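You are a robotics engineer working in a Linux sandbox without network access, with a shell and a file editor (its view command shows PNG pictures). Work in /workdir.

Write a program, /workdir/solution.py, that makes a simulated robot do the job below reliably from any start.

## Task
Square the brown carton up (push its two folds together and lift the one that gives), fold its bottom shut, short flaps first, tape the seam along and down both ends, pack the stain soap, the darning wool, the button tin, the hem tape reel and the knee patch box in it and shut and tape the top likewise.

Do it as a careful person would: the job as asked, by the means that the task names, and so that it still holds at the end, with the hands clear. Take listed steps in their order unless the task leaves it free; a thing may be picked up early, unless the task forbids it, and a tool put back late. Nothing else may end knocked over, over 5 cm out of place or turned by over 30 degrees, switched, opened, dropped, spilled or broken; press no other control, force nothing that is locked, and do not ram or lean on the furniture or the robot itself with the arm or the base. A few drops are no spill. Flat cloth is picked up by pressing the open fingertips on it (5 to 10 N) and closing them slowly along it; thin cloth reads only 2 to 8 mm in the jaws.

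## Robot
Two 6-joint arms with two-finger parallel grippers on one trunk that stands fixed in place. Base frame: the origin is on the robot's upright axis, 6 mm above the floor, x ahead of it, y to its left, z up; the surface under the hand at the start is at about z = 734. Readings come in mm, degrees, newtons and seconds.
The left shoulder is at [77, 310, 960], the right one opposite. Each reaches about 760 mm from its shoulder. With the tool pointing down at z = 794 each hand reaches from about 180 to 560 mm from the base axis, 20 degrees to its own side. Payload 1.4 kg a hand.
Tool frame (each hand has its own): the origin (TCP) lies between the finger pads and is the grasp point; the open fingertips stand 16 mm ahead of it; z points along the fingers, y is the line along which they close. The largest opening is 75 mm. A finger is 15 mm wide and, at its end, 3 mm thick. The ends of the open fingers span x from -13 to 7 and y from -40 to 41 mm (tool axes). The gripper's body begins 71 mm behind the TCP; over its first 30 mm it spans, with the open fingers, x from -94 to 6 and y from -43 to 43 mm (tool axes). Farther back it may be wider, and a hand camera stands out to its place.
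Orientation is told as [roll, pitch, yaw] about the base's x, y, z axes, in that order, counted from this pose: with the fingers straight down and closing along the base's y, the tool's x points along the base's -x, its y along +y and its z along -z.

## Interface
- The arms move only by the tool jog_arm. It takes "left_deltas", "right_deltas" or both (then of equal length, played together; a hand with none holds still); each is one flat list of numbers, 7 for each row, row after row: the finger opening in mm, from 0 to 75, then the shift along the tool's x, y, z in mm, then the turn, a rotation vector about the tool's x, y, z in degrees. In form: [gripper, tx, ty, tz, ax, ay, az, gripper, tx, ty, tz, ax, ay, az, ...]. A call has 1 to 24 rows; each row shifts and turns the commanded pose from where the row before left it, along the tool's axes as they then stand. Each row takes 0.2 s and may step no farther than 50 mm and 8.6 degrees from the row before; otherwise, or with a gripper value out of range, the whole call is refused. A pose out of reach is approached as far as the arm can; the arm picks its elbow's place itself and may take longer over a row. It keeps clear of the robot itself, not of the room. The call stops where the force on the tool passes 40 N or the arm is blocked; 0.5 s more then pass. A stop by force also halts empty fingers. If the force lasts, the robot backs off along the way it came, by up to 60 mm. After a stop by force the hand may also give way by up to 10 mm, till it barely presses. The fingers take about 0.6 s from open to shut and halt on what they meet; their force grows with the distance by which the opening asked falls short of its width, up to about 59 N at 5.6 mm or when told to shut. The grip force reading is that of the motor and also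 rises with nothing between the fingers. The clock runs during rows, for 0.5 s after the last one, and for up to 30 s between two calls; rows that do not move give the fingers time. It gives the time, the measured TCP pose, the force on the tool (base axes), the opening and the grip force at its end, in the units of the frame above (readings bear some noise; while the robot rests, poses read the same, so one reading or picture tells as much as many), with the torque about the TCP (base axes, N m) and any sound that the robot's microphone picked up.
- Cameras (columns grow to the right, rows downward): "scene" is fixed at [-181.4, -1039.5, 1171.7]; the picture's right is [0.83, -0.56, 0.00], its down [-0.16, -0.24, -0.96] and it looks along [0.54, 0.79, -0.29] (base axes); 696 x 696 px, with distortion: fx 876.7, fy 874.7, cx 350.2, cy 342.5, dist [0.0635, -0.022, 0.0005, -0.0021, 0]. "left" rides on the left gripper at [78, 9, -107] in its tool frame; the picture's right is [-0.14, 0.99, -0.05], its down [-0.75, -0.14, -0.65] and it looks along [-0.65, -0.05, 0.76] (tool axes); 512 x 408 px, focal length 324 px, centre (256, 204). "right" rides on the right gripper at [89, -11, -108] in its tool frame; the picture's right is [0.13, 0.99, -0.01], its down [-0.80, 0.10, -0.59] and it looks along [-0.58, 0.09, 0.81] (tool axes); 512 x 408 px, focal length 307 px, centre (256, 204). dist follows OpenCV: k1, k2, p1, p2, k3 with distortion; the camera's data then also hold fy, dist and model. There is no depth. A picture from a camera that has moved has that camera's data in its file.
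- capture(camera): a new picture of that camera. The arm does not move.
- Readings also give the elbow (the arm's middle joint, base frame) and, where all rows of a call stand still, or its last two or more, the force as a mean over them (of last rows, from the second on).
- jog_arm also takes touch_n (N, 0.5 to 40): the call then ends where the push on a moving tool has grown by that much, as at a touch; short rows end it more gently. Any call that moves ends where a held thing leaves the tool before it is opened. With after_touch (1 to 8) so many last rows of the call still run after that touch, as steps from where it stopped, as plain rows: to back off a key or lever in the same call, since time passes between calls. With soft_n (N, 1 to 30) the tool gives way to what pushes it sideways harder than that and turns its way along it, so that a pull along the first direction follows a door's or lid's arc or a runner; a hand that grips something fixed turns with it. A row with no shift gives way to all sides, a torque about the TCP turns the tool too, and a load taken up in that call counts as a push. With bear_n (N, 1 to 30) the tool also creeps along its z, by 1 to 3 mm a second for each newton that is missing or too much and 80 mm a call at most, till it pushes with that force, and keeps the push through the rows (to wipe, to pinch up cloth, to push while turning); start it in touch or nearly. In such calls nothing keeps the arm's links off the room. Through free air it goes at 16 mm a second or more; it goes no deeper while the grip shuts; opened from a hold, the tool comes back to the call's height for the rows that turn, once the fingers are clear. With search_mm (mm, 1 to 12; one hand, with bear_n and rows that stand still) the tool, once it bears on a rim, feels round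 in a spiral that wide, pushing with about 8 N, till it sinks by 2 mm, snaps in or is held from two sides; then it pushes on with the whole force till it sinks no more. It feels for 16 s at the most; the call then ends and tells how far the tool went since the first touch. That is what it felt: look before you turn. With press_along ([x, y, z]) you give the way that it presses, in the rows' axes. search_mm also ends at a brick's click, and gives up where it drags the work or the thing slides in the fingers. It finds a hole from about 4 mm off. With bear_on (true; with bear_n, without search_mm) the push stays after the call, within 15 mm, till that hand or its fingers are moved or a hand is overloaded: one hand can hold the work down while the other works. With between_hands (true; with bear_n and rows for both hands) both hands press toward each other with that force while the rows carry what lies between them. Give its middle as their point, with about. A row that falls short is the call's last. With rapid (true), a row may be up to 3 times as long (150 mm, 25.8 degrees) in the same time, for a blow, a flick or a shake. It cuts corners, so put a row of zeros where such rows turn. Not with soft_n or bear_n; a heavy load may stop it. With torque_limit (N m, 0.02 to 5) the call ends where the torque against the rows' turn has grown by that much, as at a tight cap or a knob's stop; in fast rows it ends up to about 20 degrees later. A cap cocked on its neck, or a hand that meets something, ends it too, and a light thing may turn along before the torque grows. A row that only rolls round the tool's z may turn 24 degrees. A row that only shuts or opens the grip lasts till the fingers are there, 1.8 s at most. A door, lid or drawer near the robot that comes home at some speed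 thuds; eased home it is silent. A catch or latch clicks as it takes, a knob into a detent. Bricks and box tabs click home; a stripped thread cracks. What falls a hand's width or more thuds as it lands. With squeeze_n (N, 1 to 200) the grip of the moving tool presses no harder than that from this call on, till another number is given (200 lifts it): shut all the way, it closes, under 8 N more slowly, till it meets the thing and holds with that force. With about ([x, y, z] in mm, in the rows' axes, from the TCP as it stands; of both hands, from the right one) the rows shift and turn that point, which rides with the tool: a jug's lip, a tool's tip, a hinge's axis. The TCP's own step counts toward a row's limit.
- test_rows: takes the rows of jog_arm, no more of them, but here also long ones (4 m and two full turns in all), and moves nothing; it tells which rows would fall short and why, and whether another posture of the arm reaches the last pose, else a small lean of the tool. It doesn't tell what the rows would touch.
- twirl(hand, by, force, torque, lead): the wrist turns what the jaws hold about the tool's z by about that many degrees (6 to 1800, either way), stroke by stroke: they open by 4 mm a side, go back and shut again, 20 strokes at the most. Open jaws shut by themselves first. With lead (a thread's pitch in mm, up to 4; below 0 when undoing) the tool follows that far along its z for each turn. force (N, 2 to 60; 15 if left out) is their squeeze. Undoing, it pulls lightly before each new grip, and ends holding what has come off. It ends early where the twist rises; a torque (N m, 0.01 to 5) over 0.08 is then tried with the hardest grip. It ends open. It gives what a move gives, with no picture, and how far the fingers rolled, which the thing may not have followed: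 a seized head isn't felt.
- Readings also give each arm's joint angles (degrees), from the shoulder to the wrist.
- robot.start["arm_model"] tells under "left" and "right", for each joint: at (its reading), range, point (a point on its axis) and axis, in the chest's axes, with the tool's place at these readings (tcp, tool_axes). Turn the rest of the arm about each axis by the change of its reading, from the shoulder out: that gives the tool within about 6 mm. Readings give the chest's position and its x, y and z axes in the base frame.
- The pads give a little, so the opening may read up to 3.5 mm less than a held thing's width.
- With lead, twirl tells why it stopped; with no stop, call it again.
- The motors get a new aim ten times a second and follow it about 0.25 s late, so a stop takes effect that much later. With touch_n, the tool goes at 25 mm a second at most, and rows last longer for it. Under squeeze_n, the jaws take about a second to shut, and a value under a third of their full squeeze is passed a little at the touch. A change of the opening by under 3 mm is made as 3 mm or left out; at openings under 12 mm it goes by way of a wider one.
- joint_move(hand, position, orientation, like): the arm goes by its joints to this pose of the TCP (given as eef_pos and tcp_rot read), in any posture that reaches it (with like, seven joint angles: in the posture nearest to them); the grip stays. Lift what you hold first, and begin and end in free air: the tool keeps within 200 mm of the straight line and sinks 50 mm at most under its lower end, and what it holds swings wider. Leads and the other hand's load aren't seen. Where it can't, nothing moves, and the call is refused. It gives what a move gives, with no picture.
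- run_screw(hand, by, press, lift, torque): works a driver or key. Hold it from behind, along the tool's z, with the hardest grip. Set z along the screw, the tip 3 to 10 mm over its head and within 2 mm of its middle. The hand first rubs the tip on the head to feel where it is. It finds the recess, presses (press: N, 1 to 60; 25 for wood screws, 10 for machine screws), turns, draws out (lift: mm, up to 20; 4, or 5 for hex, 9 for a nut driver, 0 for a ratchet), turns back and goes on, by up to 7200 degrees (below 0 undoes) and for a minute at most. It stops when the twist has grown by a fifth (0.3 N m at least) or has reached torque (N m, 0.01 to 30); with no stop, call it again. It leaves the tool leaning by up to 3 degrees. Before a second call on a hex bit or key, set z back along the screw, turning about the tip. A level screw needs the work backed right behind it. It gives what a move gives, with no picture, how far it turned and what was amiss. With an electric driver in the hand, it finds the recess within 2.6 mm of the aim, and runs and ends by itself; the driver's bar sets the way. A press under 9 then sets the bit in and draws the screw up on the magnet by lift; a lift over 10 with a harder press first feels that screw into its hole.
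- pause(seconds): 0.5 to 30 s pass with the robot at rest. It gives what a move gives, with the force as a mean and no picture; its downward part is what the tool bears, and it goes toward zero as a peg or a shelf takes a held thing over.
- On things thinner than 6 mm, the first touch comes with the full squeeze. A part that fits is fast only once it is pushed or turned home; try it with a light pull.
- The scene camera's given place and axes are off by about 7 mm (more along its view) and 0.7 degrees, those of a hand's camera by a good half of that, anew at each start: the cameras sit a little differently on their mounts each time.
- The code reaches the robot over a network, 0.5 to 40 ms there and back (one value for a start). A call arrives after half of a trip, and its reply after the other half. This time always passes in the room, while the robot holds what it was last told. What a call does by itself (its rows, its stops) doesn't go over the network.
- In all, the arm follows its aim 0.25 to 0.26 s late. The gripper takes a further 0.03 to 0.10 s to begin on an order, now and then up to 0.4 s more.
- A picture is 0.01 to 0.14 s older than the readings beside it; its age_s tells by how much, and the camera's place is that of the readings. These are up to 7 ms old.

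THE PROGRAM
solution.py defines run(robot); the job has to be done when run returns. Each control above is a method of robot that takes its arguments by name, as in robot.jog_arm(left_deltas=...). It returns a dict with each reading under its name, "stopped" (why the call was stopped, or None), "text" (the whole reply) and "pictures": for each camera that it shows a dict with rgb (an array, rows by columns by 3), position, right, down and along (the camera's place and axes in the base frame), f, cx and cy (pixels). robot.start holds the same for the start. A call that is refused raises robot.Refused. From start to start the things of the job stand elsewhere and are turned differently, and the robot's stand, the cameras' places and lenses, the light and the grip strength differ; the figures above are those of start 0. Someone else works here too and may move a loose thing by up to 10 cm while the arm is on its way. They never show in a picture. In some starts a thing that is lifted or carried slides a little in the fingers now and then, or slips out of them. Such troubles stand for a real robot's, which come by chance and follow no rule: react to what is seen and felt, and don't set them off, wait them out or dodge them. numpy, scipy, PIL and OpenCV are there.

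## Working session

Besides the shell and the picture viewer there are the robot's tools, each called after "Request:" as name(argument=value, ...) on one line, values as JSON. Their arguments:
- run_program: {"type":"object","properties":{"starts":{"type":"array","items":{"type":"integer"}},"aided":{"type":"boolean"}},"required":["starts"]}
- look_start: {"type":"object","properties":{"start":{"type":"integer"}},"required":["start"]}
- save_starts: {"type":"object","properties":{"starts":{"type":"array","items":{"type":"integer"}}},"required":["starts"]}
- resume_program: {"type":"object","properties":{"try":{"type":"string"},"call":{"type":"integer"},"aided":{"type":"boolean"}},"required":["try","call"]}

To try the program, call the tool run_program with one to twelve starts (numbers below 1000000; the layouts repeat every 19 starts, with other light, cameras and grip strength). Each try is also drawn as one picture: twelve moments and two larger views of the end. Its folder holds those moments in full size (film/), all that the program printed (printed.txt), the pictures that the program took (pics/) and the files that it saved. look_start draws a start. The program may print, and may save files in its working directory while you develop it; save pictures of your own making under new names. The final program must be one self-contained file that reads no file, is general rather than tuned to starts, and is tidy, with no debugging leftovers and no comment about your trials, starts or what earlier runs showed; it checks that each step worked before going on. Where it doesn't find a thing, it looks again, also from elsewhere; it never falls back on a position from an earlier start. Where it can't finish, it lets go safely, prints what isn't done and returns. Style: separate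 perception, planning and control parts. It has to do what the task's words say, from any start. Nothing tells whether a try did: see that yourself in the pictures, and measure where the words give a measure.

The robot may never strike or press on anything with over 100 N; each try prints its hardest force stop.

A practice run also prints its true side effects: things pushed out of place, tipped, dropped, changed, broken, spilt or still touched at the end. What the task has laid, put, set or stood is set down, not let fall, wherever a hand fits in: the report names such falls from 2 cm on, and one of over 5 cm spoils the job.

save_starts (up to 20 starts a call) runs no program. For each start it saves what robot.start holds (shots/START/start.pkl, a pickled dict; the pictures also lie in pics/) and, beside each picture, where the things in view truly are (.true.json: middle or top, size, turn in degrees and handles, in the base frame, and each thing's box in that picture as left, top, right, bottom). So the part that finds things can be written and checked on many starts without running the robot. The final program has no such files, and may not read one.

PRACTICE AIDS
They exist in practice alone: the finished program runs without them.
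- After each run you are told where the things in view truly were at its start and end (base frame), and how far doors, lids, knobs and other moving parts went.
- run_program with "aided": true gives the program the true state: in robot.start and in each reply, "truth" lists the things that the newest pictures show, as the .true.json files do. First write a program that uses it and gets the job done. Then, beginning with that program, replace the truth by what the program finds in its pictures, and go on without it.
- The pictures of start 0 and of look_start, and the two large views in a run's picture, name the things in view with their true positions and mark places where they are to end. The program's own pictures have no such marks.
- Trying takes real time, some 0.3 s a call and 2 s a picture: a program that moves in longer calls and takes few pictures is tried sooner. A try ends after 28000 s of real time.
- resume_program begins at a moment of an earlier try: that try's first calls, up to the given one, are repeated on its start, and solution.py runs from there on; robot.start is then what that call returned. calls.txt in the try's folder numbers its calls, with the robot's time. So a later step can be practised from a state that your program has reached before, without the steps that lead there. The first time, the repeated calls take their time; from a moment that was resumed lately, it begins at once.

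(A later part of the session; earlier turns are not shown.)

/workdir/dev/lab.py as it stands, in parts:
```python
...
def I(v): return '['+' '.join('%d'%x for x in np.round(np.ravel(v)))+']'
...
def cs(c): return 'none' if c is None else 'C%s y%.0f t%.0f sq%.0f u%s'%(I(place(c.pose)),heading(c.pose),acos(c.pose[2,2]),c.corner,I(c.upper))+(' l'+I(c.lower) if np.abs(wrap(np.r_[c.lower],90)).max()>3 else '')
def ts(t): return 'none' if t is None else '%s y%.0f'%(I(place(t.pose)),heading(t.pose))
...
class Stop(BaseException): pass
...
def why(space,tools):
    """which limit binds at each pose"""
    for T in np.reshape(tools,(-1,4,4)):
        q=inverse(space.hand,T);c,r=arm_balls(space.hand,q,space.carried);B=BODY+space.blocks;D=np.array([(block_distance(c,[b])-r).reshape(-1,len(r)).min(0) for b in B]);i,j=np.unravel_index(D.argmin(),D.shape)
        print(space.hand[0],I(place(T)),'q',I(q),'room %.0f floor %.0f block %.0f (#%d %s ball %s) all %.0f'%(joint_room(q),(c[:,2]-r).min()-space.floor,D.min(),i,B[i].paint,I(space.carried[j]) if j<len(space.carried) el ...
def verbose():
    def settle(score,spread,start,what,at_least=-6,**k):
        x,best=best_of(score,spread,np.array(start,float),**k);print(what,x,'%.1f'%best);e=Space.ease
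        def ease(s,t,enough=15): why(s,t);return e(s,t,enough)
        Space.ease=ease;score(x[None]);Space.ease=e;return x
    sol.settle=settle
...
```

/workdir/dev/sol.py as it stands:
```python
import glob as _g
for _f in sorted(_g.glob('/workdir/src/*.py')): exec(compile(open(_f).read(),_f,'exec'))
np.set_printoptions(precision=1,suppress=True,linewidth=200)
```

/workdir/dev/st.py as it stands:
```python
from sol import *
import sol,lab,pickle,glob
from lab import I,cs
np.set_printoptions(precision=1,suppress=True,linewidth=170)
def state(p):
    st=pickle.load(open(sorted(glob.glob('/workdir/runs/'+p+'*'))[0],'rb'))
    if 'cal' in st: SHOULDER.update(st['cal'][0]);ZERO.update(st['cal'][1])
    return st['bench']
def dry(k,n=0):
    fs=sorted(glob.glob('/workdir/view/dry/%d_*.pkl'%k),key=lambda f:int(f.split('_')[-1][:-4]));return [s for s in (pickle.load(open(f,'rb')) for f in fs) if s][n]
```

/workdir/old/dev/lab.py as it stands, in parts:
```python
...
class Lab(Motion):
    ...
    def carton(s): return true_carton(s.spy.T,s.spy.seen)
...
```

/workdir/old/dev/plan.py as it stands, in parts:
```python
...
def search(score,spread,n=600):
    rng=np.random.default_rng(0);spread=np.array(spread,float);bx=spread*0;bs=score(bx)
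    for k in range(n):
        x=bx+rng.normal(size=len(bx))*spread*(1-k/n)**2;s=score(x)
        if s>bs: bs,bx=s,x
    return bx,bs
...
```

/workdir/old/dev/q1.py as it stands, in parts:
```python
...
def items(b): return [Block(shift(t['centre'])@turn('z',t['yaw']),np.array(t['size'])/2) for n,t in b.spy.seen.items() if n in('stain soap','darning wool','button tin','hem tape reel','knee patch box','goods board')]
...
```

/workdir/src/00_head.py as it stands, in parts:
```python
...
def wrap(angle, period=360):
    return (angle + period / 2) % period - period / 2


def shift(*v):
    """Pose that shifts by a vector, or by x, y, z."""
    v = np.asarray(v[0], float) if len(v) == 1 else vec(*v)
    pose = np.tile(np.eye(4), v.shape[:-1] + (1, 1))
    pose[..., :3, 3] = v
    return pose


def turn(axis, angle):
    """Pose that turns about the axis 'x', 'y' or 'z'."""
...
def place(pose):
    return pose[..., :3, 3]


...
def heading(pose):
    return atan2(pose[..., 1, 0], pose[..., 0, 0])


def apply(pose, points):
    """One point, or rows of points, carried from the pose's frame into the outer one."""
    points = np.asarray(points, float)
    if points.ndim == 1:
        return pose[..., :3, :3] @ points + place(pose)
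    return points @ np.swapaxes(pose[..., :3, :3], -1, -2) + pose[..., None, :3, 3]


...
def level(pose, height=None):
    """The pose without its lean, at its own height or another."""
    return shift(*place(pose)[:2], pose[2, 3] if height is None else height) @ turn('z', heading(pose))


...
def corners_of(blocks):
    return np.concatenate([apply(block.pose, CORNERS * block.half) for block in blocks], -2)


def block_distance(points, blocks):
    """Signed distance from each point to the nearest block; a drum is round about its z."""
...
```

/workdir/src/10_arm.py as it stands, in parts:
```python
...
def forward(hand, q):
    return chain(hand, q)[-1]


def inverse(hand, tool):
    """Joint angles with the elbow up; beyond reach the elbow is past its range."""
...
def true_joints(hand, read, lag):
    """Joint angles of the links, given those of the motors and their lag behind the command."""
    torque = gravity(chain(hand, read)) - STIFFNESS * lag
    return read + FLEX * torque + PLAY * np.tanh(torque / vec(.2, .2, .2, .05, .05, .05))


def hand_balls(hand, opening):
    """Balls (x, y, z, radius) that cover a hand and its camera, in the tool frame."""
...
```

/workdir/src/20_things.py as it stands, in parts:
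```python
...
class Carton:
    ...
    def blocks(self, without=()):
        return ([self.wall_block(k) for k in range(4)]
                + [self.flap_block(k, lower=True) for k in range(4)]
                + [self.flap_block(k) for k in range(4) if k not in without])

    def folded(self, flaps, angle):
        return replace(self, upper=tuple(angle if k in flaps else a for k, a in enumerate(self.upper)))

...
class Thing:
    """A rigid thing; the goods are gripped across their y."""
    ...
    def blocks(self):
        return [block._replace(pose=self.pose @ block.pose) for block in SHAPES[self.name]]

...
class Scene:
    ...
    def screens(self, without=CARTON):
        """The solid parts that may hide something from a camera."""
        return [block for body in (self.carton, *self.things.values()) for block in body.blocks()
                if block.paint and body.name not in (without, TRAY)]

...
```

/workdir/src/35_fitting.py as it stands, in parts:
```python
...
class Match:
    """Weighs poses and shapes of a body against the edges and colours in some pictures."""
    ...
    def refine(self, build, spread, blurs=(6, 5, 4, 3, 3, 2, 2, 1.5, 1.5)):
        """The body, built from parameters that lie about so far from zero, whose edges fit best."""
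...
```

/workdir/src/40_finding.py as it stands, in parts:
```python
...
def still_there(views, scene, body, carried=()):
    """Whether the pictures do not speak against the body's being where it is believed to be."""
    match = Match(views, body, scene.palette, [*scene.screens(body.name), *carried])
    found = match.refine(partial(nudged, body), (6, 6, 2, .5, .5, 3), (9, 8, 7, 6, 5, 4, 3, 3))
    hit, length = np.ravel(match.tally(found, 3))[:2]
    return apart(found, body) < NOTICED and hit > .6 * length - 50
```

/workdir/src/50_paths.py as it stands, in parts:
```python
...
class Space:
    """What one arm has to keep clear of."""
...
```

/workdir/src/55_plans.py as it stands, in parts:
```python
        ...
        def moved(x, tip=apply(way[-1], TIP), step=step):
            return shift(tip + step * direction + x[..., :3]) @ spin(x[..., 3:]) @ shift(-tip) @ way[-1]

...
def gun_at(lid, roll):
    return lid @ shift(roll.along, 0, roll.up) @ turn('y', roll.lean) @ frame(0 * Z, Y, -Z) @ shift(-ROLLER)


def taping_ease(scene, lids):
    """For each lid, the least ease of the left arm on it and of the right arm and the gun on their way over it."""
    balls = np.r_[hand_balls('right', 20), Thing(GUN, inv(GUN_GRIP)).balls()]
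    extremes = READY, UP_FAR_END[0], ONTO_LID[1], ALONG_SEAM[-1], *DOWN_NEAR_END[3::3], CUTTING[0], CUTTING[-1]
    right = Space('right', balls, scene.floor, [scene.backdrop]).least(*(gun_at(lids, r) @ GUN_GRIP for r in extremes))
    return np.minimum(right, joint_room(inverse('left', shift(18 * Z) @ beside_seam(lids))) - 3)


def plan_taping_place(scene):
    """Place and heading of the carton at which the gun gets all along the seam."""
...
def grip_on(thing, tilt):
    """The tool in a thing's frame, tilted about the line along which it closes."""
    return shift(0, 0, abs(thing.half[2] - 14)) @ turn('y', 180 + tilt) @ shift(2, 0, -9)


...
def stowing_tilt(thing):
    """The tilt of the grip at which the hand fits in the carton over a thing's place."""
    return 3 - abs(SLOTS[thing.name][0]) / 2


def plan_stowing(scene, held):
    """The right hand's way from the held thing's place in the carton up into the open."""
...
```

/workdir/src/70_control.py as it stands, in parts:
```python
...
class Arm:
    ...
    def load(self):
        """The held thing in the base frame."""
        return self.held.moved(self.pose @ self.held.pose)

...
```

```bash
cd /workdir; dev/py - <<'E'
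import sys; sys.path.insert(0,'/workdir/dev')
from st import *
b=state('075_start93/s_028');sc=b['scene']
balls = np.r_[hand_balls('right', 20), Thing(GUN, inv(GUN_GRIP)).balls()]
S=Space('right', balls, sc.floor, [sc.backdrop])
C=[READY]+UP_FAR_END+ONTO_LID+ALONG_SEAM+DOWN_NEAR_END+CUTTING
print(plan_taping_place(sc))
for z in (852,872,782,802):
  for x in range(430,520,10):
    c=sc.carton.moved(shift(x,-175,z)@turn('z',178))
    e=np.array([S.ease(gun_at(c.lid,r)@GUN_GRIP,30) for r in C]);i=e[:12].argmin();j=e[12:].argmin()+12
    print(z,x,'now %.0f far %.0f'%(taping_ease(sc,c.lid[None])[0],e[i]),C[i][:3],'near %.0f'%e[j],C[j][:3],I(inverse('right',gun_at(c.lid,C[j])@GUN_GRIP)))
c=sc.carton.folded(range(4),90)
for up in (-51,-42,-31,-20,-10,5):
    o=[]
    for lean in range(16,36,3):
        g=gun_at(c.lid,Roll(-OFF_END,up,lean,0));a=np.arange(0,360,5)
        o.append(block_distance(apply(g,ROLL+54*vec(cos(a),sin(a),0)),c.blocks()).min())
        o.append(block_distance(corners_of(Thing(GUN,g).blocks()[4:]),c.blocks()).min())
    print(up,I(o[::2]),I(o[1::2]))
E
```

```text
[ 469.1 -166.1  181.1]
852 430 now -1 far 24 (-125.5, -20, 19) near -1 (125.5, -50, 48) [-15 -59 72 50 67 63]
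852 440 now 8 far 23 (-125.5, -20, 19) near 8 (135, -8, 50) [-16 -60 63 58 68 61]
852 450 now 8 far 21 (-125.5, -20, 19) near 8 (135, -8, 50) [-14 -59 64 52 67 66]
852 460 now 9 far 19 (-125.5, -20, 19) near 9 (135, -8, 50) [-13 -57 64 47 66 70]
852 470 now 10 far 17 (-125.5, -20, 19) near 10 (135, -8, 50) [-12 -54 64 42 66 72]
852 480 now 11 far 14 (-125.5, -20, 19) near 11 (125.5, -50, 48) [-9 -44 71 24 64 76]
852 490 now 12 far 5 (-125.5, -20, 19) near 12 (125.5, -50, 48) [-9 -41 70 20 64 77]
852 500 now -0 far -15 (-125.5, -20, 19) near 13 (125.5, -50, 48) [-8 -38 69 16 63 78]
852 510 now -19 far -24 (-125.5, -20, 19) near 14 (125.5, -50, 48) [-8 -34 68 13 63 79]
872 430 now 4 far 19 (-125.5, -20, 19) near 4 (135, -8, 50) [-19 -59 58 69 69 55]
872 440 now 8 far 18 (-125.5, -20, 19) near 8 (135, -8, 50) [-16 -59 59 62 68 61]
872 450 now 8 far 16 (-125.5, -20, 19) near 8 (135, -8, 50) [-14 -58 59 56 67 66]
872 460 now 9 far 14 (-125.5, -20, 19) near 9 (135, -8, 50) [-13 -56 59 50 66 70]
872 470 now 10 far 11 (-125.5, -20, 19) near 10 (135, -8, 50) [-12 -54 60 46 66 72]
872 480 now 10 far 5 (-125.5, -20, 19) near 11 (135, -8, 50) [-10 -51 59 41 65 74]
872 490 now -2 far -16 (-125.5, -20, 19) near 13 (135, -8, 50) [-10 -49 59 38 64 76]
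872 500 now -19 far -24 (-125.5, -20, 19) near 15 (135, -8, 50) [-9 -46 59 34 64 77]
872 510 now -28 far -33 (-125.5, -20, 19) near 18 (125.5, -50, 48) [-8 -36 64 19 63 79]
782 430 now -26 far 25 (-103, 12, 30) near -26 (125.5, -50, 48) [-15 -52 87 28 67 63]
782 440 now -26 far 25 (-103, 12, 30) near -26 (125.5, -50, 48) [-14 -48 87 20 66 67]
782 450 now -24 far 25 (-103, 12, 30) near -24 (125.5, -50, 48) [-12 -43 87 12 66 70]
782 460 now -18 far 25 (-103, 12, 30) near -18 (125.5, -50, 48) [-11 -38 86 5 65 73]
782 470 now -11 far 25 (-103, 12, 30) near -12 (125.5, -40, 49) [-10 -38 84 4 65 74]
782 480 now -4 far 25 (-103, 12, 30) near -5 (125.5, -40, 49) [-10 -33 84 -1 64 76]
782 490 now -1 far 25 (-103, 12, 30) near -1 (125.5, -50, 48) [-9 -24 83 -10 64 77]
782 500 now 1 far 22 (-125.5, -20, 19) near 1 (125.5, -50, 48) [-8 -20 81 -13 63 78]
782 510 now 2 far 15 (-125.5, -20, 19) near 2 (125.5, -50, 48) [-8 -17 80 -16 63 79]
802 430 now -21 far 25 (-103, 12, 30) near -21 (135, -8, 50) [-19 -63 74 56 69 55]
802 440 now -11 far 25 (-103, 12, 30) near -11 (135, -8, 50) [-16 -62 75 48 68 61]
802 450 now -7 far 25 (-103, 12, 30) near -7 (125.5, -50, 48) [-12 -49 83 22 66 70]
802 460 now -5 far 25 (-103, 12, 30) near -5 (125.5, -50, 48) [-11 -44 82 16 65 73]
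802 470 now -1 far 25 (-103, 12, 30) near -1 (125.5, -50, 48) [-10 -40 81 10 65 74]
802 480 now 1 far 25 (-103, 12, 30) near 1 (125.5, -50, 48) [-9 -36 81 5 64 76]
802 490 now 2 far 24 (-125.5, -20, 19) near 2 (125.5, -50, 48) [-9 -31 80 1 64 77]
802 500 now 4 far 17 (-125.5, -20, 19) near 4 (125.5, -50, 48) [-8 -28 78 -3 63 78]
802 510 now 5 far 8 (-125.5, -20, 19) near 5 (125.5, -50, 48) [-8 -24 77 -6 63 79]
-51 [24 21 20 18 16 15 13] [4 1 -1 -2 0 2 4]
-42 [31 29 28 26 25 23 22] [7 6 4 2 0 -1 0]
-31 [41 39 38 37 35 34 33] [15 13 12 11 10 9 8]
-20 [51 49 48 47 46 45 44] [15 14 14 14 14 13 13]
-10 [60 59 58 57 56 55 54] [15 14 14 14 14 13 13]
5 [74 73 72 72 71 70 69] [21 21 21 21 21 21 21]
```

```bash
cd /workdir; ls runs/075_start75/film; dev/py - <<'E'
import sys; sys.path.insert(0,'/workdir/dev')
from st import *
b=state('075_start75/s_0517');sc=b['scene'];a=b['arms']['right']
print(cs(sc.carton),[ (n,lab.ts(t)) for n,t in sc.things.items()][2:5]); print(a.held.pose)
lab.verbose(); w=sol.plan_stowing(sc,a.held); print(w[0]); print([I(apply(p,TIP)) for p in w])
E
for s in 69 70 73 79; do echo $s; grep -E "lay_down:29|MARK.*(soap|wool|tin|reel|patch)" runs/075_start$s/log.txt | grep -v " L\[" | sed -E 's/C\[.*u\[/u[/; s/ sim.*//; s/lay_down:29//; s/MARK [0-9]+ //' | tr '\n' ' ' | cut -c1-900; echo; done
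```

```text
00_0s.png
01_43s.png
02_82s.png
03_153s.png
04_223s.png
05_318s.png
06_448s.png
07_624s.png
08_810s.png
09_1000s.png
10_1171s.png
11_1299s.png
C[430 -268 785] y-88 t1 sq92 u[0 -2 -2 -2] [('stain soap', '[461 -235 757] y94'), ('darning wool', '[415 -279 761] y-85'), ('button tin', '[388 -17 755] y-14')]
[[-1.   0.  -0.3 -3.3]
 [ 0.   1.  -0.  -0.3]
 [ 0.3 -0.  -1.   8.6]
 [ 0.   0.   0.   1. ]]
put the button tin in the carton [10.   1.  -0.3  3. ] -11.0
r [463 -297 766] q [1 37 17 27 -16 89] room 29 floor 32 block 4 (#6 None ball [-14 32 -38 13]) all 4
[[   0.     1.     0.2  463.5]
 [   1.     0.    -0.3 -296.9]
 [  -0.3    0.2   -1.   766. ]
 [   0.     0.     0.     1. ]]
['[466 -307 752]', '[465 -307 777]', '[465 -307 802]', '[465 -307 832]', '[465 -307 872]', '[465 -307 912]', '[465 -307 952]']
69
371  R[463 -573 741] m[-2 8 -1] F[1 1 -3] g22 held[8 10 4] stain soap 446  R[466 -143 751] m[-7 -1 0] F[0 0 -2] g45 held[-1 10 6] darning wool darning wool 496  u[0 -1 0 1] R[406 -201 757] m[-1 -1 5] F[-1 -1 0] g48 held[-1 0 9] button tin 527  R[480 -224 754] m[-8 -2 -5] F[0 0 -5] g52 held[-2 2 7] hem tape reel hem tape reel 573  R[405 -195 782] m[-3 -1 5] F[-1 0 -1] g47 held[-1 -2 7] knee patch box knee patch box 619  u[0 -2 0 -1] R[460 -199 766] m[4 4 8] F[-1 0 0] g44 held[-1 0 8] 842  R[471 -576 743] m[0 10 -2] F[2 2 -5] g22 held[4 9 3] 

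70
360  R[476 -544 750] m[-1 7 -3] F[1 1 -3] g22 held[11 3 2] stain soap stain soap 453  R[462 -152 755] m[1 3 3] F[-1 -1 0] g45 held[4 -2 5] darning wool darning wool 507  R[405 -205 764] m[0 0 4] F[0 -1 0] g49 held[1 2 6] button tin 537  u[0 -1 0 -1] R[472 -230 769] m[-5 -1 -8] F[1 0 -6] g53 held[1 3 7] hem tape reel hem tape reel 583  R[406 -200 791] m[-2 0 6] F[0 0 -1] g48 held[4 -3 6] knee patch box knee patch box 633  R[458 -197 781] m[5 2 7] F[-1 -1 0] g44 held[1 3 5] 858  R[476 -553 751] m[3 9 -3] F[1 1 -3] g22 held[9 4 3] 

73
368  R[406 -536 738] m[-3 8 -2] F[1 2 -3] g22 held[8 0 3] stain soap 442  R[462 -153 743] m[-2 -1 2] F[-1 -1 1] g45 held[4 -4 5] darning wool 478  u[1 -2 0 1] R[408 -211 750] m[-2 3 2] F[-1 1 -1] g49 held[3 5 8] button tin 513  R[479 -230 753] m[-7 -1 -7] F[1 0 -5] g53 held[4 4 9] hem tape reel hem tape reel 548  u[1 -2 0 0] R[403 -201 778] m[-1 -1 4] F[-1 0 0] g49 held[3 -3 8] knee patch box knee patch box 594  R[460 -199 767] m[4 3 5] F[0 0 -2] g44 held[2 1 8] 818  R[410 -542 739] m[-4 8 -3] F[0 1 -3] g22 held[4 3 2] 

79
353  R[326 -638 748] m[-5 7 -6] F[0 0 -3] g22 held[14 4 -1] stain soap 429  R[456 -186 761] m[-5 0 -4] F[1 0 -3] g45 held[2 7 0] darning wool 460  u[-1 -1 0 -1] R[396 -241 746] m[0 7 7] F[0 0 1] g49 held[2 3 9] button tin 493  u[-1 -1 0 -1] R[465 -270 761] m[-3 -1 -3] F[1 0 -5] g52 held[1 3 10] hem tape reel 524  R[394 -240 787] m[0 3 6] F[0 1 0] g49 held[3 -3 9] knee patch box knee patch box 570  R[454 -229 782] m[-1 0 2] F[0 0 -4] g44 held[1 4 4] 839  R[323 -660 749] m[2 5 -4] F[2 0 -5] g22 held[14 5 1] 
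```

```bash
cd /workdir; dev/g 075 75 410 487 "lay_down|find_|MARK|true [C\[]" | cut -c1-130; dev/py - <<'E'
import sys; sys.path.insert(0,'/workdir/dev')
from st import *
b=state('075_start75/s_0517');sc=b['scene']
lab.verbose()
for n in GOODS: sc.things[n]=sc.things[n].moved(shift(0,300,0)@sc.things[n].pose)
for n in GOODS:
    t=sc.things[n];h=t.moved(inv(grip_on(t,stowing_tilt(t))));w=sol.plan_stowing(sc,h);sc.things[n]=t.moved(level(w[0]@h.pose))
E
```

```text
419 == find_carton C[431 -275 786] y-85 t1 u[0 0 -1 -1] 
      true C[434 -273 792] y-85 u[0 1 0 -1]
MARK 419 stain soap
421 == find_thing [417 55 756] y-2 
      true [422 54 760] y-2
432 == find_held [418 56 828] y-2 
      true [421 56 831] y-2 was [421 57 828] y-2
437 lay_down:25 C[428 -267 792] y-88 u[0 1 -1 -1] R[452 -221 776] m[6 -2 3] F[-1 -1 3] g45 held[3 0 5]
438 lay_down:27 R[461 -223 755] m[-3 -1 -1] F[-1 -1 4] g45 held[3 -2 5]
439 lay_down:29 R[460 -223 754] m[-3 0 0] F[-1 -1 1] g45 held[4 -2 4]
440 lay_down:35 R[461 -224 754] m[-3 0 0] F[-1 -1 4] g45 held[4 -1 5]
441 lay_down:37 C[431 -266 792] y-88 u[0 1 -1 -1] R[460 -223 754] m[-3 0 0] F[-1 -1 4] g53
443 lay_down:38 R[458 -220 952] m[-1 0 2] F[-1 0 2] g53
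445 == find_thing None 
      true [465 -234 761] y95
447 == find_thing [461 -235 757] y94 
      true [465 -234 761] y95
MARK 447 darning wool
451 == find_thing [476 -27 761] y-45 
      true [481 -29 766] y-46
462 == find_held [477 -27 836] y-45 
      true [479 -26 844] y-45 was [477 -28 839] y-45
468 lay_down:25 R[407 -278 783] m[3 -1 1] F[0 -1 3] g48 held[3 0 7]
469 lay_down:27 C[432 -266 792] y-88 u[0 -1 -1 -1] R[415 -282 765] m[-12 -1 -5] F[-1 -1 1] g48 held[4 2 7]
470 lay_down:29 R[419 -285 762] m[-16 2 -3] F[-1 0 0] g48 held[3 3 6]
471 lay_down:35 R[418 -285 762] m[-15 3 0] F[-2 -1 5] g48 held[4 3 7]
472 lay_down:37 R[418 -285 762] m[-15 3 0] F[-2 -1 5] g58
474 lay_down:38 R[409 -279 959] m[0 -1 1] F[-1 -1 2] g58
476 == find_thing None 
      true [418 -278 766] y-85
480 == find_thing None 
      true [418 -278 766] y-85
482 == find_thing [415 -279 761] y-85 
      true [418 -278 766] y-85
MARK 482 button tin
486 == find_thing [388 -17 755] y-14 
      true [393 -18 759] y-11
put the stain soap in the carton [-9.2 -5.5  8.8  0.1] 5.7
r [457 -220 769] q [8 37 18 26 23 -83] room 35 floor 36 block 8 (#7 None ball 1) all 8
put the darning wool in the carton [-3.   0.2  0.1  4.9] 6.8
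r [403 -268 778] q [-3 36 18 42 2 85] room 33 floor 45 block 8 (#10 None ball [-42 -30 -58 14]) all 8
put the button tin in the carton [10.1  0.1 -2.2  2.9] 3.2
r [463 -296 767] q [1 37 18 27 -15 89] room 29 floor 33 block 5 (#6 None ball [-14 32 -38 13]) all 5
put the hem tape reel in the carton [ 8.9 -0.1  0.1 -3.1] 8.8
r [401 -267 808] q [13 37 8 57 0 -80] room 31 floor 73 block 10 (#11 None ball [-14 30 -38 13]) all 10
put the knee patch box in the carton [ 9.  -0.1 -0.2 -1.6] 8.9
r [460 -265 795] q [-2 35 15 34 3 86] room 32 floor 61 block 10 (#5 None ball [-84 33 -80 12]) all 10
```

```bash
cd /workdir; dev/py - <<'E'
import sys; sys.path.insert(0,'/workdir/dev')
from st import *
b=state('075_start75/s_0482');sc=b['scene'];print(b['arms']['right'].sag)
L=np.loadtxt('/workdir/runs/075_start75/lag.txt')
shaft=sc.carton.blocks()
for r in L[(L[:,0]>=465)&(L[:,0]<=472)]:
    print(r[0],r[4:10],'lag',r[10:16],'sl',r[16:22],r[22:])
    lab.why(Space('right',hand_balls('right',48)[hand_balls('right',48)[:,2]<0],0,shaft),forward('right',true_joints('right',r[4:10],r[10:16])))
E
```

```text
[-0.6  0.3 -0.4 -0.4  0.  -0.7]
466.0 [-5.1 15.9 -1.4 74.3  4.9 78.8] lag [-1.1 -0.4 -0.8  1.5  1.2 -1.5] sl [-0.5 -1.4  1.1  1.1  1.  -0.8] [0. 0. 0.]
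r [405 -275 975] q [-5 16 -1 74 5 79] room 14 floor 980 block 51 (#3 None ball 10) all 51
468.0 [-3.8 34.7 13.2 48.   2.5 80.6] lag [-0.1  2.3 -0.7 -0.7 -0.9  0.1] sl [ 0.5  1.6  0.9 -1.1 -1.   0.8] [0. 0. 0.]
r [408 -273 799] q [-4 35 13 48 3 81] room 37 floor 804 block 9 (#14 card ball [89 -8 -116 19]) all 9
469.0 [-4.1 35.2 17.1 39.5  2.  80.7] lag [-1.3  2.7  0.5 -0.3 -1.  -0.3] sl [-0.5  1.6  0.9 -1.1 -1.   0.6] [ 0.3 -0.3  0. ]
r [415 -276 781] q [-4 35 17 40 2 81] room 37 floor 787 block 6 (#13 card ball 1) all 6
470.0 [-4.1 35.2 17.6 37.9  1.1 80.7] lag [-1.3  3.5  0.4  0.8 -1.2 -0.2] sl [-0.5  1.4  0.8 -1.1 -1.   0.6] [ 0.3 -0.3 -3.5]
r [419 -279 778] q [-4 35 18 38 1 81] room 37 floor 785 block 5 (#13 card ball 1) all 5
471.0 [-4.1 35.1 17.6 38.2  1.2 80.7] lag [-1.3  1.  -0.6  3.3 -0.3 -0.3] sl [-0.5  0.2  0.5  0.6 -1.   0.6] [ 0.3 -0.3 -0. ]
r [418 -280 778] q [-4 35 18 38 1 81] room 37 floor 785 block 5 (#13 card ball 1) all 5
472.0 [-4.1 35.1 17.6 38.2  1.2 80.7] lag [-1.3  1.  -0.6  3.3 -0.3 -0.3] sl [-0.5  0.2  0.5  0.6 -1.   0.6] [ 0.3 -0.3 -0. ]
r [418 -280 778] q [-4 35 18 38 1 81] room 37 floor 785 block 5 (#13 card ball 1) all 5
```

```bash
cd /workdir; sed -n 95,184p src/35_fitting.py; dev/py - <<'E'
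import sys; sys.path.insert(0,'/workdir/dev')
from st import *
b=state('075_start75/s_0517');sc=b['scene']
lab.verbose()
for n in GOODS: sc.things[n]=sc.things[n].moved(shift(0,300,0)@sc.things[n].pose)
for y in (-268,-195):
  sc.carton=sc.carton.moved(shift(425,y,785)@turn('z',-85))
  for n,s in [('hem tape reel',(a,33,0)) for a in (36,44,52)]+[('darning wool',(a,-32,0)) for a in (1,-8)]:
    SLOTS[n]=s;print(s,end=' ')
    t=sc.things[n];h=t.moved(inv(grip_on(t,stowing_tilt(t))));w=sol.plan_stowing(sc,h)
E
```

```text
        slow = 1 / (into[..., :3] @ at.swapaxes(0, 1) + 1e-6)
        middle, reach = -into[..., 3:] * slow, np.abs(slow) * np.float32(half * (1 - .2 * drum * (1 - Z)) + .5)[:, None]
        enter, leave = (middle - reach).max(1), (middle + reach).min(1)
        bare &= (enter > np.minimum(leave, 1)) | (leave < 0) | (marks.block == k)
    pixel = picture.pixel(spots)
    seen = picture.free[pixel] & (at[2] > 30) & bare
    slant = np.int8(np.arctan2(along[1], along[0]) * (SLANTS / np.pi) + (SLANTS + .5)) % SLANTS
    return Sight(spots, pixel, np.array([-along[1], along[0]]) / length, slant, bare,
                 length * (seen & (marks.kind != FACE)), facing * scale**3 / picture.focal * (seen & (marks.kind == FACE)))


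class Match:
    """Weighs poses and shapes of a body against the edges and colours in some pictures."""

    def __init__(self, pictures, body, palette=None, around=()):
        blocks = body.blocks()
        self.pictures, self.palette, self.around = pictures, palette, list(around)
        self.marks = marks_of(blocks, 5 if max(blocks[0].half) < 70 else 14)
        self.common = .8 if palette and blocks[0].paint == 'card' else 0     # much else is brown, too
        self.paints = []
        for picture in pictures:
            maps = {paint: likeness(picture, paint, palette) for paint in {block.paint for block in blocks}}
            self.paints.append(np.array(list(maps.values())))
        self.layer = np.array([list(maps).index(block.paint) for block in blocks])

    def tally(self, body, blur, marks=None):
        """Given each picture's marks, nothing is taken to hide them."""
        blocks, sums = body.blocks(), 0
        hits = np.float32(np.exp(-(np.arange(256) / 4 / blur)**2 / 2))
        for picture, paints, own in zip(self.pictures, self.paints, marks or [self.marks] * len(self.pictures)):
            sight = sight_of(picture, own, blocks, None if marks else self.around)
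            sums += np.sum([sight.length * hits[picture.edges[(sight.slant, *sight.pixel)]], sight.length,
                            sight.area * paints[(self.layer[own.block], *sight.pixel)], sight.area], -1)
        return Tally(*sums)

    def score(self, body, blur=1.5, marks=None):
        tally = self.tally(body, blur, marks)
        return tally.hit - .35 * tally.length + (tally.painted - (0 if marks else self.common) * tally.area) / 20

    def confirms(self, body):
        hit, length, painted, area = np.ravel(self.tally(body, 1.5))
        return hit > .52 * length + 20 and painted >= -.1 * area

    def best(self, bodies, blur=1.5):
        return max(bodies, key=lambda body: self.score(body, blur)[0])

    def sweep(self, body, reach, step, turns, blur, count=3):
        """The best few places of the body on a level grid about where it is."""
        turned, marks = nudged(body, vec(0, 0, 0, 0, 0, turns)).blocks(), []
        for picture in self.pictures:
            bare = sight_of(picture, self.marks, turned, self.around).bare.mean(0) > .3
            kept = np.random.default_rng(0).permutation(np.flatnonzero(bare))[:200]
            marks.append(Marks(*(part[..., kept] for part in self.marks)))
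        xs, ys = (step * np.arange(-(r // step), r // step + 1) for r in np.broadcast_to(reach, 2))
        trials = np.array([(x, y, 0, 0, 0, yaw) for x in xs for y in ys for yaw in turns], float)
        scores = np.concatenate([self.score(nudged(body, some), blur, marks)
                                 for some in np.array_split(trials, len(trials) // 250 + 1)])
        found = []
        for _ in range(count):
            peak = trials[scores.argmax()]
            scores[norm((trials - peak) / (step, step, 1, 1, 1, 8)) < 2.5] = -np.inf
            found.append(nudged(body, peak))
        return found

    def refine(self, build, spread, blurs=(6, 5, 4, 3, 3, 2, 2, 1.5, 1.5)):
        """The body, built from parameters that lie about so far from zero, whose edges fit best."""
        spread, offsets = np.array(spread, float), np.arange(-15, 16)
        x, steps = 0 * spread, .1 * np.eye(len(spread) + 1, len(spread), -1)
        for blur in blurs:
            trials = build(x + steps).blocks()
            blocks = [block._replace(pose=block.pose.reshape(-1, 4, 4)[0]) for block in trials]
            stiffness, pull = np.diag(spread**-2), -x / spread**2
            for picture in self.pictures:
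                shown = sight_of(picture, self.marks, blocks, self.around).length[0] > 0
                sight = sight_of(picture, Marks(*(part[..., shown] for part in self.marks)), trials)
                spots, across = sight.spots[:, :1], sight.across[:, :1]
                away = picture.edges[(sight.slant[0], *picture.pixel(spots + offsets[:, None] * across))] / 4
                shares = np.exp(-2 * away**2 - (offsets[:, None] / blur)**2 / 2)
                slopes = ((sight.spots[:, 1:] - spots) * across).sum(0) / .1
                weights = sight.length[0] / 25 / blur / (shares.sum(0) + .3)
                stiffness += slopes * weights * shares.sum(0) @ slopes.T
                pull += slopes * weights @ (offsets @ shares)
            x += np.linalg.solve(stiffness, pull)
        return build(x)


def nudged(body, x):
    """The body shifted, and turned about its middle, by the first six parameters."""
    middle = place(body.pose)
    return body.moved(shift(middle + x[..., :3]) @ spin(x[..., 3:6]) @ shift(-middle) @ body.pose)
(36, 33, 0) put the hem tape reel in the carton [ 9.8 -1.2  0.3 -0.2] 5.0
r [459 -297 767] q [1 36 20 25 -16 86] room 32 floor 33 block 6 (#5 None ball [-84 33 -80 12]) all 6
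(44, 33, 0) put the hem tape reel in the carton [10.3 -1.8 -0.   0.1] 4.8
r [460 -304 767] q [2 35 21 24 -21 87] room 31 floor 33 block 6 (#7 None ball 1) all 6
(52, 33, 0) put the hem tape reel in the carton [11.8 -2.3  0.6 -4.8] 4.3
r [456 -312 768] q [3 34 24 20 -26 87] room 31 floor 33 block 8 (#7 None ball 1) all 8
(1, -32, 0) put the darning wool in the carton [-3.2  1.2 -0.3  5. ] 6.8
r [399 -270 778] q [-3 35 19 41 2 82] room 36 floor 45 block 8 (#7 None ball 1) all 8
(-8, -32, 0) put the darning wool in the carton [ 3.3  0.8 -0.4 -4.8] 6.8
r [398 -265 777] q [13 35 19 41 0 -82] room 36 floor 46 block 8 (#9 None ball [-84 33 -80 12]) all 8
(36, 33, 0) put the hem tape reel in the carton [11.8 -0.7 -0.2 -4.9] 2.5
r [454 -224 768] q [12 35 20 26 -18 97] room 21 floor 33 block 6 (#5 None ball [-84 33 -80 12]) all 6
(44, 33, 0) put the hem tape reel in the carton [12.9 -2.4  2.  -4.5] 1.9
r [455 -233 768] q [13 35 21 25 -24 98] room 20 floor 33 block 7 (#5 None ball [-84 33 -80 12]) all 7
(52, 33, 0) put the hem tape reel in the carton [14.9 -3.2  2.3 -3.4] 1.2
r [457 -241 769] q [15 35 22 24 -29 100] room 18 floor 33 block 8 (#5 None ball [-84 33 -80 12]) all 8
(1, -32, 0) put the darning wool in the carton [-3.2  0.5 -0.   4.7] 6.7
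r [399 -197 777] q [9 35 18 40 2 94] room 24 floor 45 block 8 (#10 None ball [-14 -30 -38 13]) all 8
(-8, -32, 0) put the darning wool in the carton [ 4.6  1.1 -0.9 -3.9] 6.8
r [398 -192 778] q [24 39 10 46 1 -71] room 42 floor 46 block 8 (#5 None ball [89 -8 -116 19]) all 8
```

```bash
cd /workdir; cat > dev/p9.py <<'E'
from st import *
import re
E0=[];E1=[]
for d in sorted(glob.glob('/workdir/runs/07[25]_*')):
    L=open(d+'/log.txt').read().split('\n')
    fs=sorted(glob.glob(d+'/d_*still_there.pkl'))
    if len(glob.glob(d+'/s_04*'))==0: continue
    state(d.split('/')[-1]+'/s_04')
    for f in fs:
        a,t=pickle.load(open(f,'rb'))
        if not(a[2].name==CARTON and len(a[0])==1): continue
        n=int(f.split('d_')[-1][:4]);views,scene,body,carried=a
        i=next(i for i,l in enumerate(L) if l.startswith('%d == still'%n))
        nxt=[l for l in L[i:i+6] if 'lay_down:25' in l]
        if not nxt: continue
        held=np.array(re.search(r'held\[(.*?)\]',nxt[0])[1].split(),float)
        c=[m for m in (re.search(r'(?<!carton) C\[(.*?)\] y(-?\d+)',l) for l in L[:i]) if m][-1]
        true=np.r_[np.array(c[1].split(),float)[:2]-held[:2],float(c[2])]
        match = Match(views, body, scene.palette, [*scene.screens(body.name), *carried])
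        found = match.refine(partial(nudged, body), (6, 6, 2, .5, .5, 3), (9, 8, 7, 6, 5, 4, 3, 3))
        for E,b in((E0,body),(E1,found)): E.append(wrap(np.r_[place(b.pose)[:2],heading(b.pose)]-true,180))
for E in (E0,E1): E=np.array(E);print(len(E),E.mean(0),E.std(0),np.abs(E).max(0))
E
dev/py dev/p9.py
```

```text
54 [0.4 2.1 0.1] [3.8 3.4 0.9] [ 8.8 10.   3.3]
54 [ 0.9  0.6 -0.2] [1.8 2.8 0.8] [5.3 9.2 2.6]
```

```bash
cd /workdir; dev/g 075 79 715 866 | grep -v "^      true [TF]" | grep -v -E "go:4|park|take:(7|8|18)|lay_down:(25|27|35|37)" | sed -E 's/ g22//' | cut -c1-135
```

```text
715 back_off:65 R[490 -284 945] m[-2 0 1] F[0 -1 1] g0
719 == find_carton C[489 -192 788] y-180 t1 u[87 53 90 52] 
      true C[492 -193 793] y-180 u[89 52 91 53]
MARK 719 step
MARK 719 tapeseam
723 == stillre True 
724 hold:78 L[490 -193 887] m[0 1 -6] F[0 0 -1] g67
725 hold:79 C[492 -193 793] y-180 u[90 90 91 90] L[489 -195 850] m[0 3 -9] F[1 0 -16] g21
726 hold:80 L[489 -195 850] m[0 3 -10] F[0 0 -21] g21
728 == find_thing [362 -620 765] y-1 
      true [369 -619 769] y-2
730 == stillre True 
733 take:11 R[328 -639 752] m[-3 2 -3] F[0 0 -1]
  # 736 ['stopped in row 8 (right hand): the held thing left the tool; the commanded pose is now the measured one']
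738 take:19 C[492 -193 793] y-180 u[90 79 91 82] R[340 -644 845] m[0 0 0] F[0 0 0] g0 held[-13 -11 -90]
!! Setback: a move was cut short (stopped in row 8 (right hand): the held thing left the tool; the commanded pose is now the measured o
744 == find_carton C[489 -191 788] y-179 u[90 90 90 90] 
      true C[493 -192 793] y-179 u[89 53 91 51]
MARK 744 tapeseam
748 == stillre False 
749 back_off:61 C[495 -218 793] y171 u[89 53 91 55] L[494 -195 880] m[-2 2 -2] F[0 0 -1] g35
755 == find_carton C[490 -217 787] y171 t1 u[90 90 90 90] 
      true C[495 -218 793] y171 u[89 53 91 53]
759 == stillre False 
760 back_off:61 C[497 -233 793] y175 u[89 53 91 61] L[497 -219 877] m[-2 1 -2] F[0 0 -1] g34
766 == find_carton C[492 -231 786] y175 t1 u[90 90 90 90] 
      true C[497 -232 793] y176 u[89 53 91 53]
770 == stillre True 
771 hold:78 C[500 -249 793] y-179 u[89 59 91 66] L[500 -236 873] m[-8 4 -34] F[2 -2 -4] g34
772 hold:79 C[499 -248 793] y-179 u[90 53 91 90] L[496 -238 850] m[-3 6 -11] F[1 0 -17] g20
773 hold:80 L[496 -238 850] m[-3 7 -11] F[1 -1 -22] g20
775 == find_thing [354 -639 764] y1 
      true [360 -638 769] y0
777 == stillre True 
780 take:11 R[318 -658 749] m[-1 1 0] F[0 0 -1]
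783 take:19 R[321 -655 829] m[-3 -2 -1] F[-1 0 6] held[3 1 2]
787 == find_held None 
      true [621 -244 990] y1 was [622 -243 984] y-3
788 roll_alo:63 C[499 -248 793] y-179 u[90 58 91 90] R[636 -244 795] m[-6 1 -9] F[1 1 3] held[-4 1 5]
789 roll_alo:63 C[499 -248 793] y-179 u[90 59 91 90] R[634 -243 795] m[-17 1 -9] F[-2 0 3] held[0 1 5]
790 roll_alo:63 R[634 -242 795] m[-17 0 -8] F[-7 1 3] held[0 0 5]
  # 791 ['heard: rip']
791 roll_alo:63 C[499 -248 793] y-179 u[90 58 91 90] R[625 -240 803] m[-7 -2 -7] F[-5 1 4] held[0 0 5]
792 roll_alo:63 C[499 -248 793] y-179 u[90 53 91 90] R[626 -240 816] m[-8 -2 -9] F[-5 1 4] held[-2 0 5]
  # 793 ['heard: rip']
793 roll_alo:63 R[627 -240 833] m[-9 -2 -15] F[-5 1 3] held[-3 1 5]
794 roll_alo:63 R[622 -237 825] m[-5 -5 3] F[-5 0 5] held[1 -1 5]
795 roll_alo:63 R[620 -239 850] m[-2 -3 -8] F[0 0 5] held[1 -1 4]
796 roll_alo:63 R[610 -235 865] m[3 -7 -6] F[0 0 4] held[1 -2 3]
797 roll_alo:63 R[588 -232 858] m[12 -9 3] F[-1 -1 4] held[1 -2 4]
798 roll_alo:63 R[581 -234 852] m[14 -7 -2] F[0 0 -1] held[0 -1 5]
799 roll_alo:63 R[582 -234 851] m[10 -6 -2] F[0 0 -7] held[-1 0 6]
800 roll_alo:63 R[578 -235 850] m[-1 -3 0] F[-1 -1 -6] held[-1 -1 6]
801 roll_alo:63 C[499 -248 793] y-179 u[90 52 91 90] R[565 -240 850] m[-3 3 0] F[-1 0 -6] held[0 0 5]
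802 roll_alo:63 R[565 -240 850] m[-3 2 0] F[1 0 -6] held[-1 -1 5]
803 draw:94 L[496 -235 851] m[-4 3 -13] F[1 0 -9] g20
804 draw:95 L[482 -213 853] m[-3 -3 1] F[0 -1 -1] g20
805 draw:96 L[539 -175 853] m[-2 -2 4] F[0 0 0] g0
806 draw:97 L[536 -176 844] m[1 -1 -5] F[4 -4 -5] g0
807 draw:98 C[500 -249 793] y-179 u[90 52 91 90] L[495 -129 742] m[42 -49 97] F[-1 1 -12] g0
808 roll_alo:63 R[546 -241 850] m[2 5 0] F[-2 1 -6] held[-1 0 6]
809 roll_alo:63 R[524 -241 850] m[-1 6 0] F[-1 1 -7] held[0 0 5]
  # 810 ['heard: snap']
810 roll_alo:63 R[488 -224 851] m[5 -8 -1] F[-2 0 -5] held[-1 -1 5]
811 roll_alo:63 R[462 -227 851] m[1 -3 0] F[-3 0 -5] held[-1 -1 5]
812 roll_alo:63 R[430 -226 851] m[2 -1 0] F[-3 0 -5] held[-1 -1 6]
813 roll_alo:63 R[408 -227 849] m[0 2 2] F[-3 0 -5] held[-1 0 6]
814 roll_alo:63 R[392 -225 849] m[1 2 2] F[-2 1 -5] held[-2 0 6]
815 roll_alo:63 C[500 -249 793] y-179 u[89 52 91 53] R[329 -218 807] m[58 -5 44] F[2 2 -1] held[-1 -4 3]
816 roll_alo:63 R[345 -212 834] m[28 -10 17] F[1 1 3] held[-5 -5 2]
817 roll_alo:63 R[344 -218 832] m[15 -3 11] F[0 0 4] held[-6 -4 3]
818 roll_alo:63 R[350 -221 824] m[8 1 7] F[1 2 2] held[-6 -4 2]
819 roll_alo:63 C[501 -249 793] y-179 u[89 52 91 53] R[378 -229 831] m[-11 8 -4] F[3 2 2] held[-6 -5 2]
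820 roll_alo:63 C[511 -249 793] y180 u[89 52 91 53] R[388 -234 834] m[-21 13 -10] F[1 0 4] held[-6 -5 3]
821 roll_alo:63 R[389 -234 823] m[-22 13 -11] F[2 1 2] held[-7 -5 2]
822 roll_alo:63 C[512 -249 793] y180 u[89 52 91 53] R[390 -233 808] m[-23 12 -9] F[-1 -1 5] held[-7 -4 2]
823 roll_alo:63 C[513 -249 793] y180 u[89 52 91 53] R[391 -234 799] m[-23 13 -10] F[0 -1 5] held[-6 -4 3]
824 roll_alo:63 C[528 -249 793] y179 u[89 52 91 53] R[403 -237 801] m[-35 16 -16] F[1 0 3] held[-3 -4 3]
825 roll_alo:63 C[538 -248 793] y178 u[89 52 91 53] R[409 -235 801] m[-42 15 -18] F[2 1 2] held[1 -4 3]
826 roll_alo:63 C[544 -240 793] y173 u[89 52 91 48] R[413 -232 798] m[-46 11 -17] F[2 0 2] held[0 -3 3]
827 roll_alo:63 C[553 -241 793] y173 u[89 52 91 46] R[417 -229 795] m[-50 9 -15] F[3 1 1] held[1 -3 3]
828 roll_alo:63 C[553 -241 793] y173 u[89 52 91 45] R[353 -218 781] m[-2 -1 -1] F[-1 -1 6] held[1 -2 3]
829 roll_alo:63 R[344 -216 850] m[4 -4 -1] F[-1 -1 5] held[-3 -5 2]
830 roll_alo:63 R[392 -223 900] m[2 -1 -1] F[1 1 2] held[0 -6 2]
831 back_off:61 L[496 -128 743] m[-1 0 -1] F[0 0 0] g0
832 back_off:65 C[553 -242 793] y173 u[89 53 91 45] L[481 -106 792] m[4 2 4] F[0 1 1] g0
833 back_off:61 R[302 -203 1056] m[-1 1 -2] F[3 3 3] held[0 -5 3]
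834 == find_held [332 -225 1044] y-2 
      true [338 -227 1043] y-2 was [338 -222 1040] y-4
839 lay_down:29 R[323 -660 749] m[2 5 -4] F[2 0 -5] held[14 5 1]
842 lay_down:38 R[324 -657 825] m[1 1 -1] F[0 1 2] g55
!! Setback: the tape was not heard to part.
847 == find_carton C[551 -241 785] y172 u[90 90 90 90] 
      true C[553 -241 793] y173 u[89 53 91 45]
MARK 847 tapeseam
850 == stillre False 
851 back_off:61 L[561 -243 881] m[-3 -1 -1] F[0 0 0] g35
852 back_off:65 C[553 -243 793] y173 u[89 49 90 53] L[511 -224 911] m[2 1 3] F[0 0 0] g35
855 == find_carton C[551 -242 786] y173 u[90 90 90 90] 
      true C[553 -242 793] y173 u[89 49 90 53]
857 hold:78 C[552 -244 793] y173 u[89 48 90 75] L[561 -243 866] m[-10 1 -27] F[1 -1 -3] g35
858 hold:79 C[552 -244 793] y173 u[90 48 90 90] L[557 -246 850] m[-6 4 -12] F[2 -2 -17] g20
  # 859 ['stopped in row 3 (left hand): the arm was blocked (hand on something outside); the commanded pose is now the measured one']
861 hold:80 C[552 -244 793] y173 u[89 48 90 79] L[558 -245 865] m[0 0 0] F[0 0 -1] g20
!! Setback: a move was cut short (stopped in row 3 (left hand): the arm was blocked (hand on something outside); the commanded pose is 
862 back_off:65 C[552 -244 793] y173 u[89 48 90 54] L[509 -226 893] m[3 2 4] F[0 0 0] g20
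865 == find_carton C[550 -243 785] y173 t1 u[90 90 90 90] 
      true C[552 -243 793] y173 u[89 48 90 49]
!! Not done: tape the top (the tape does not hold).
```

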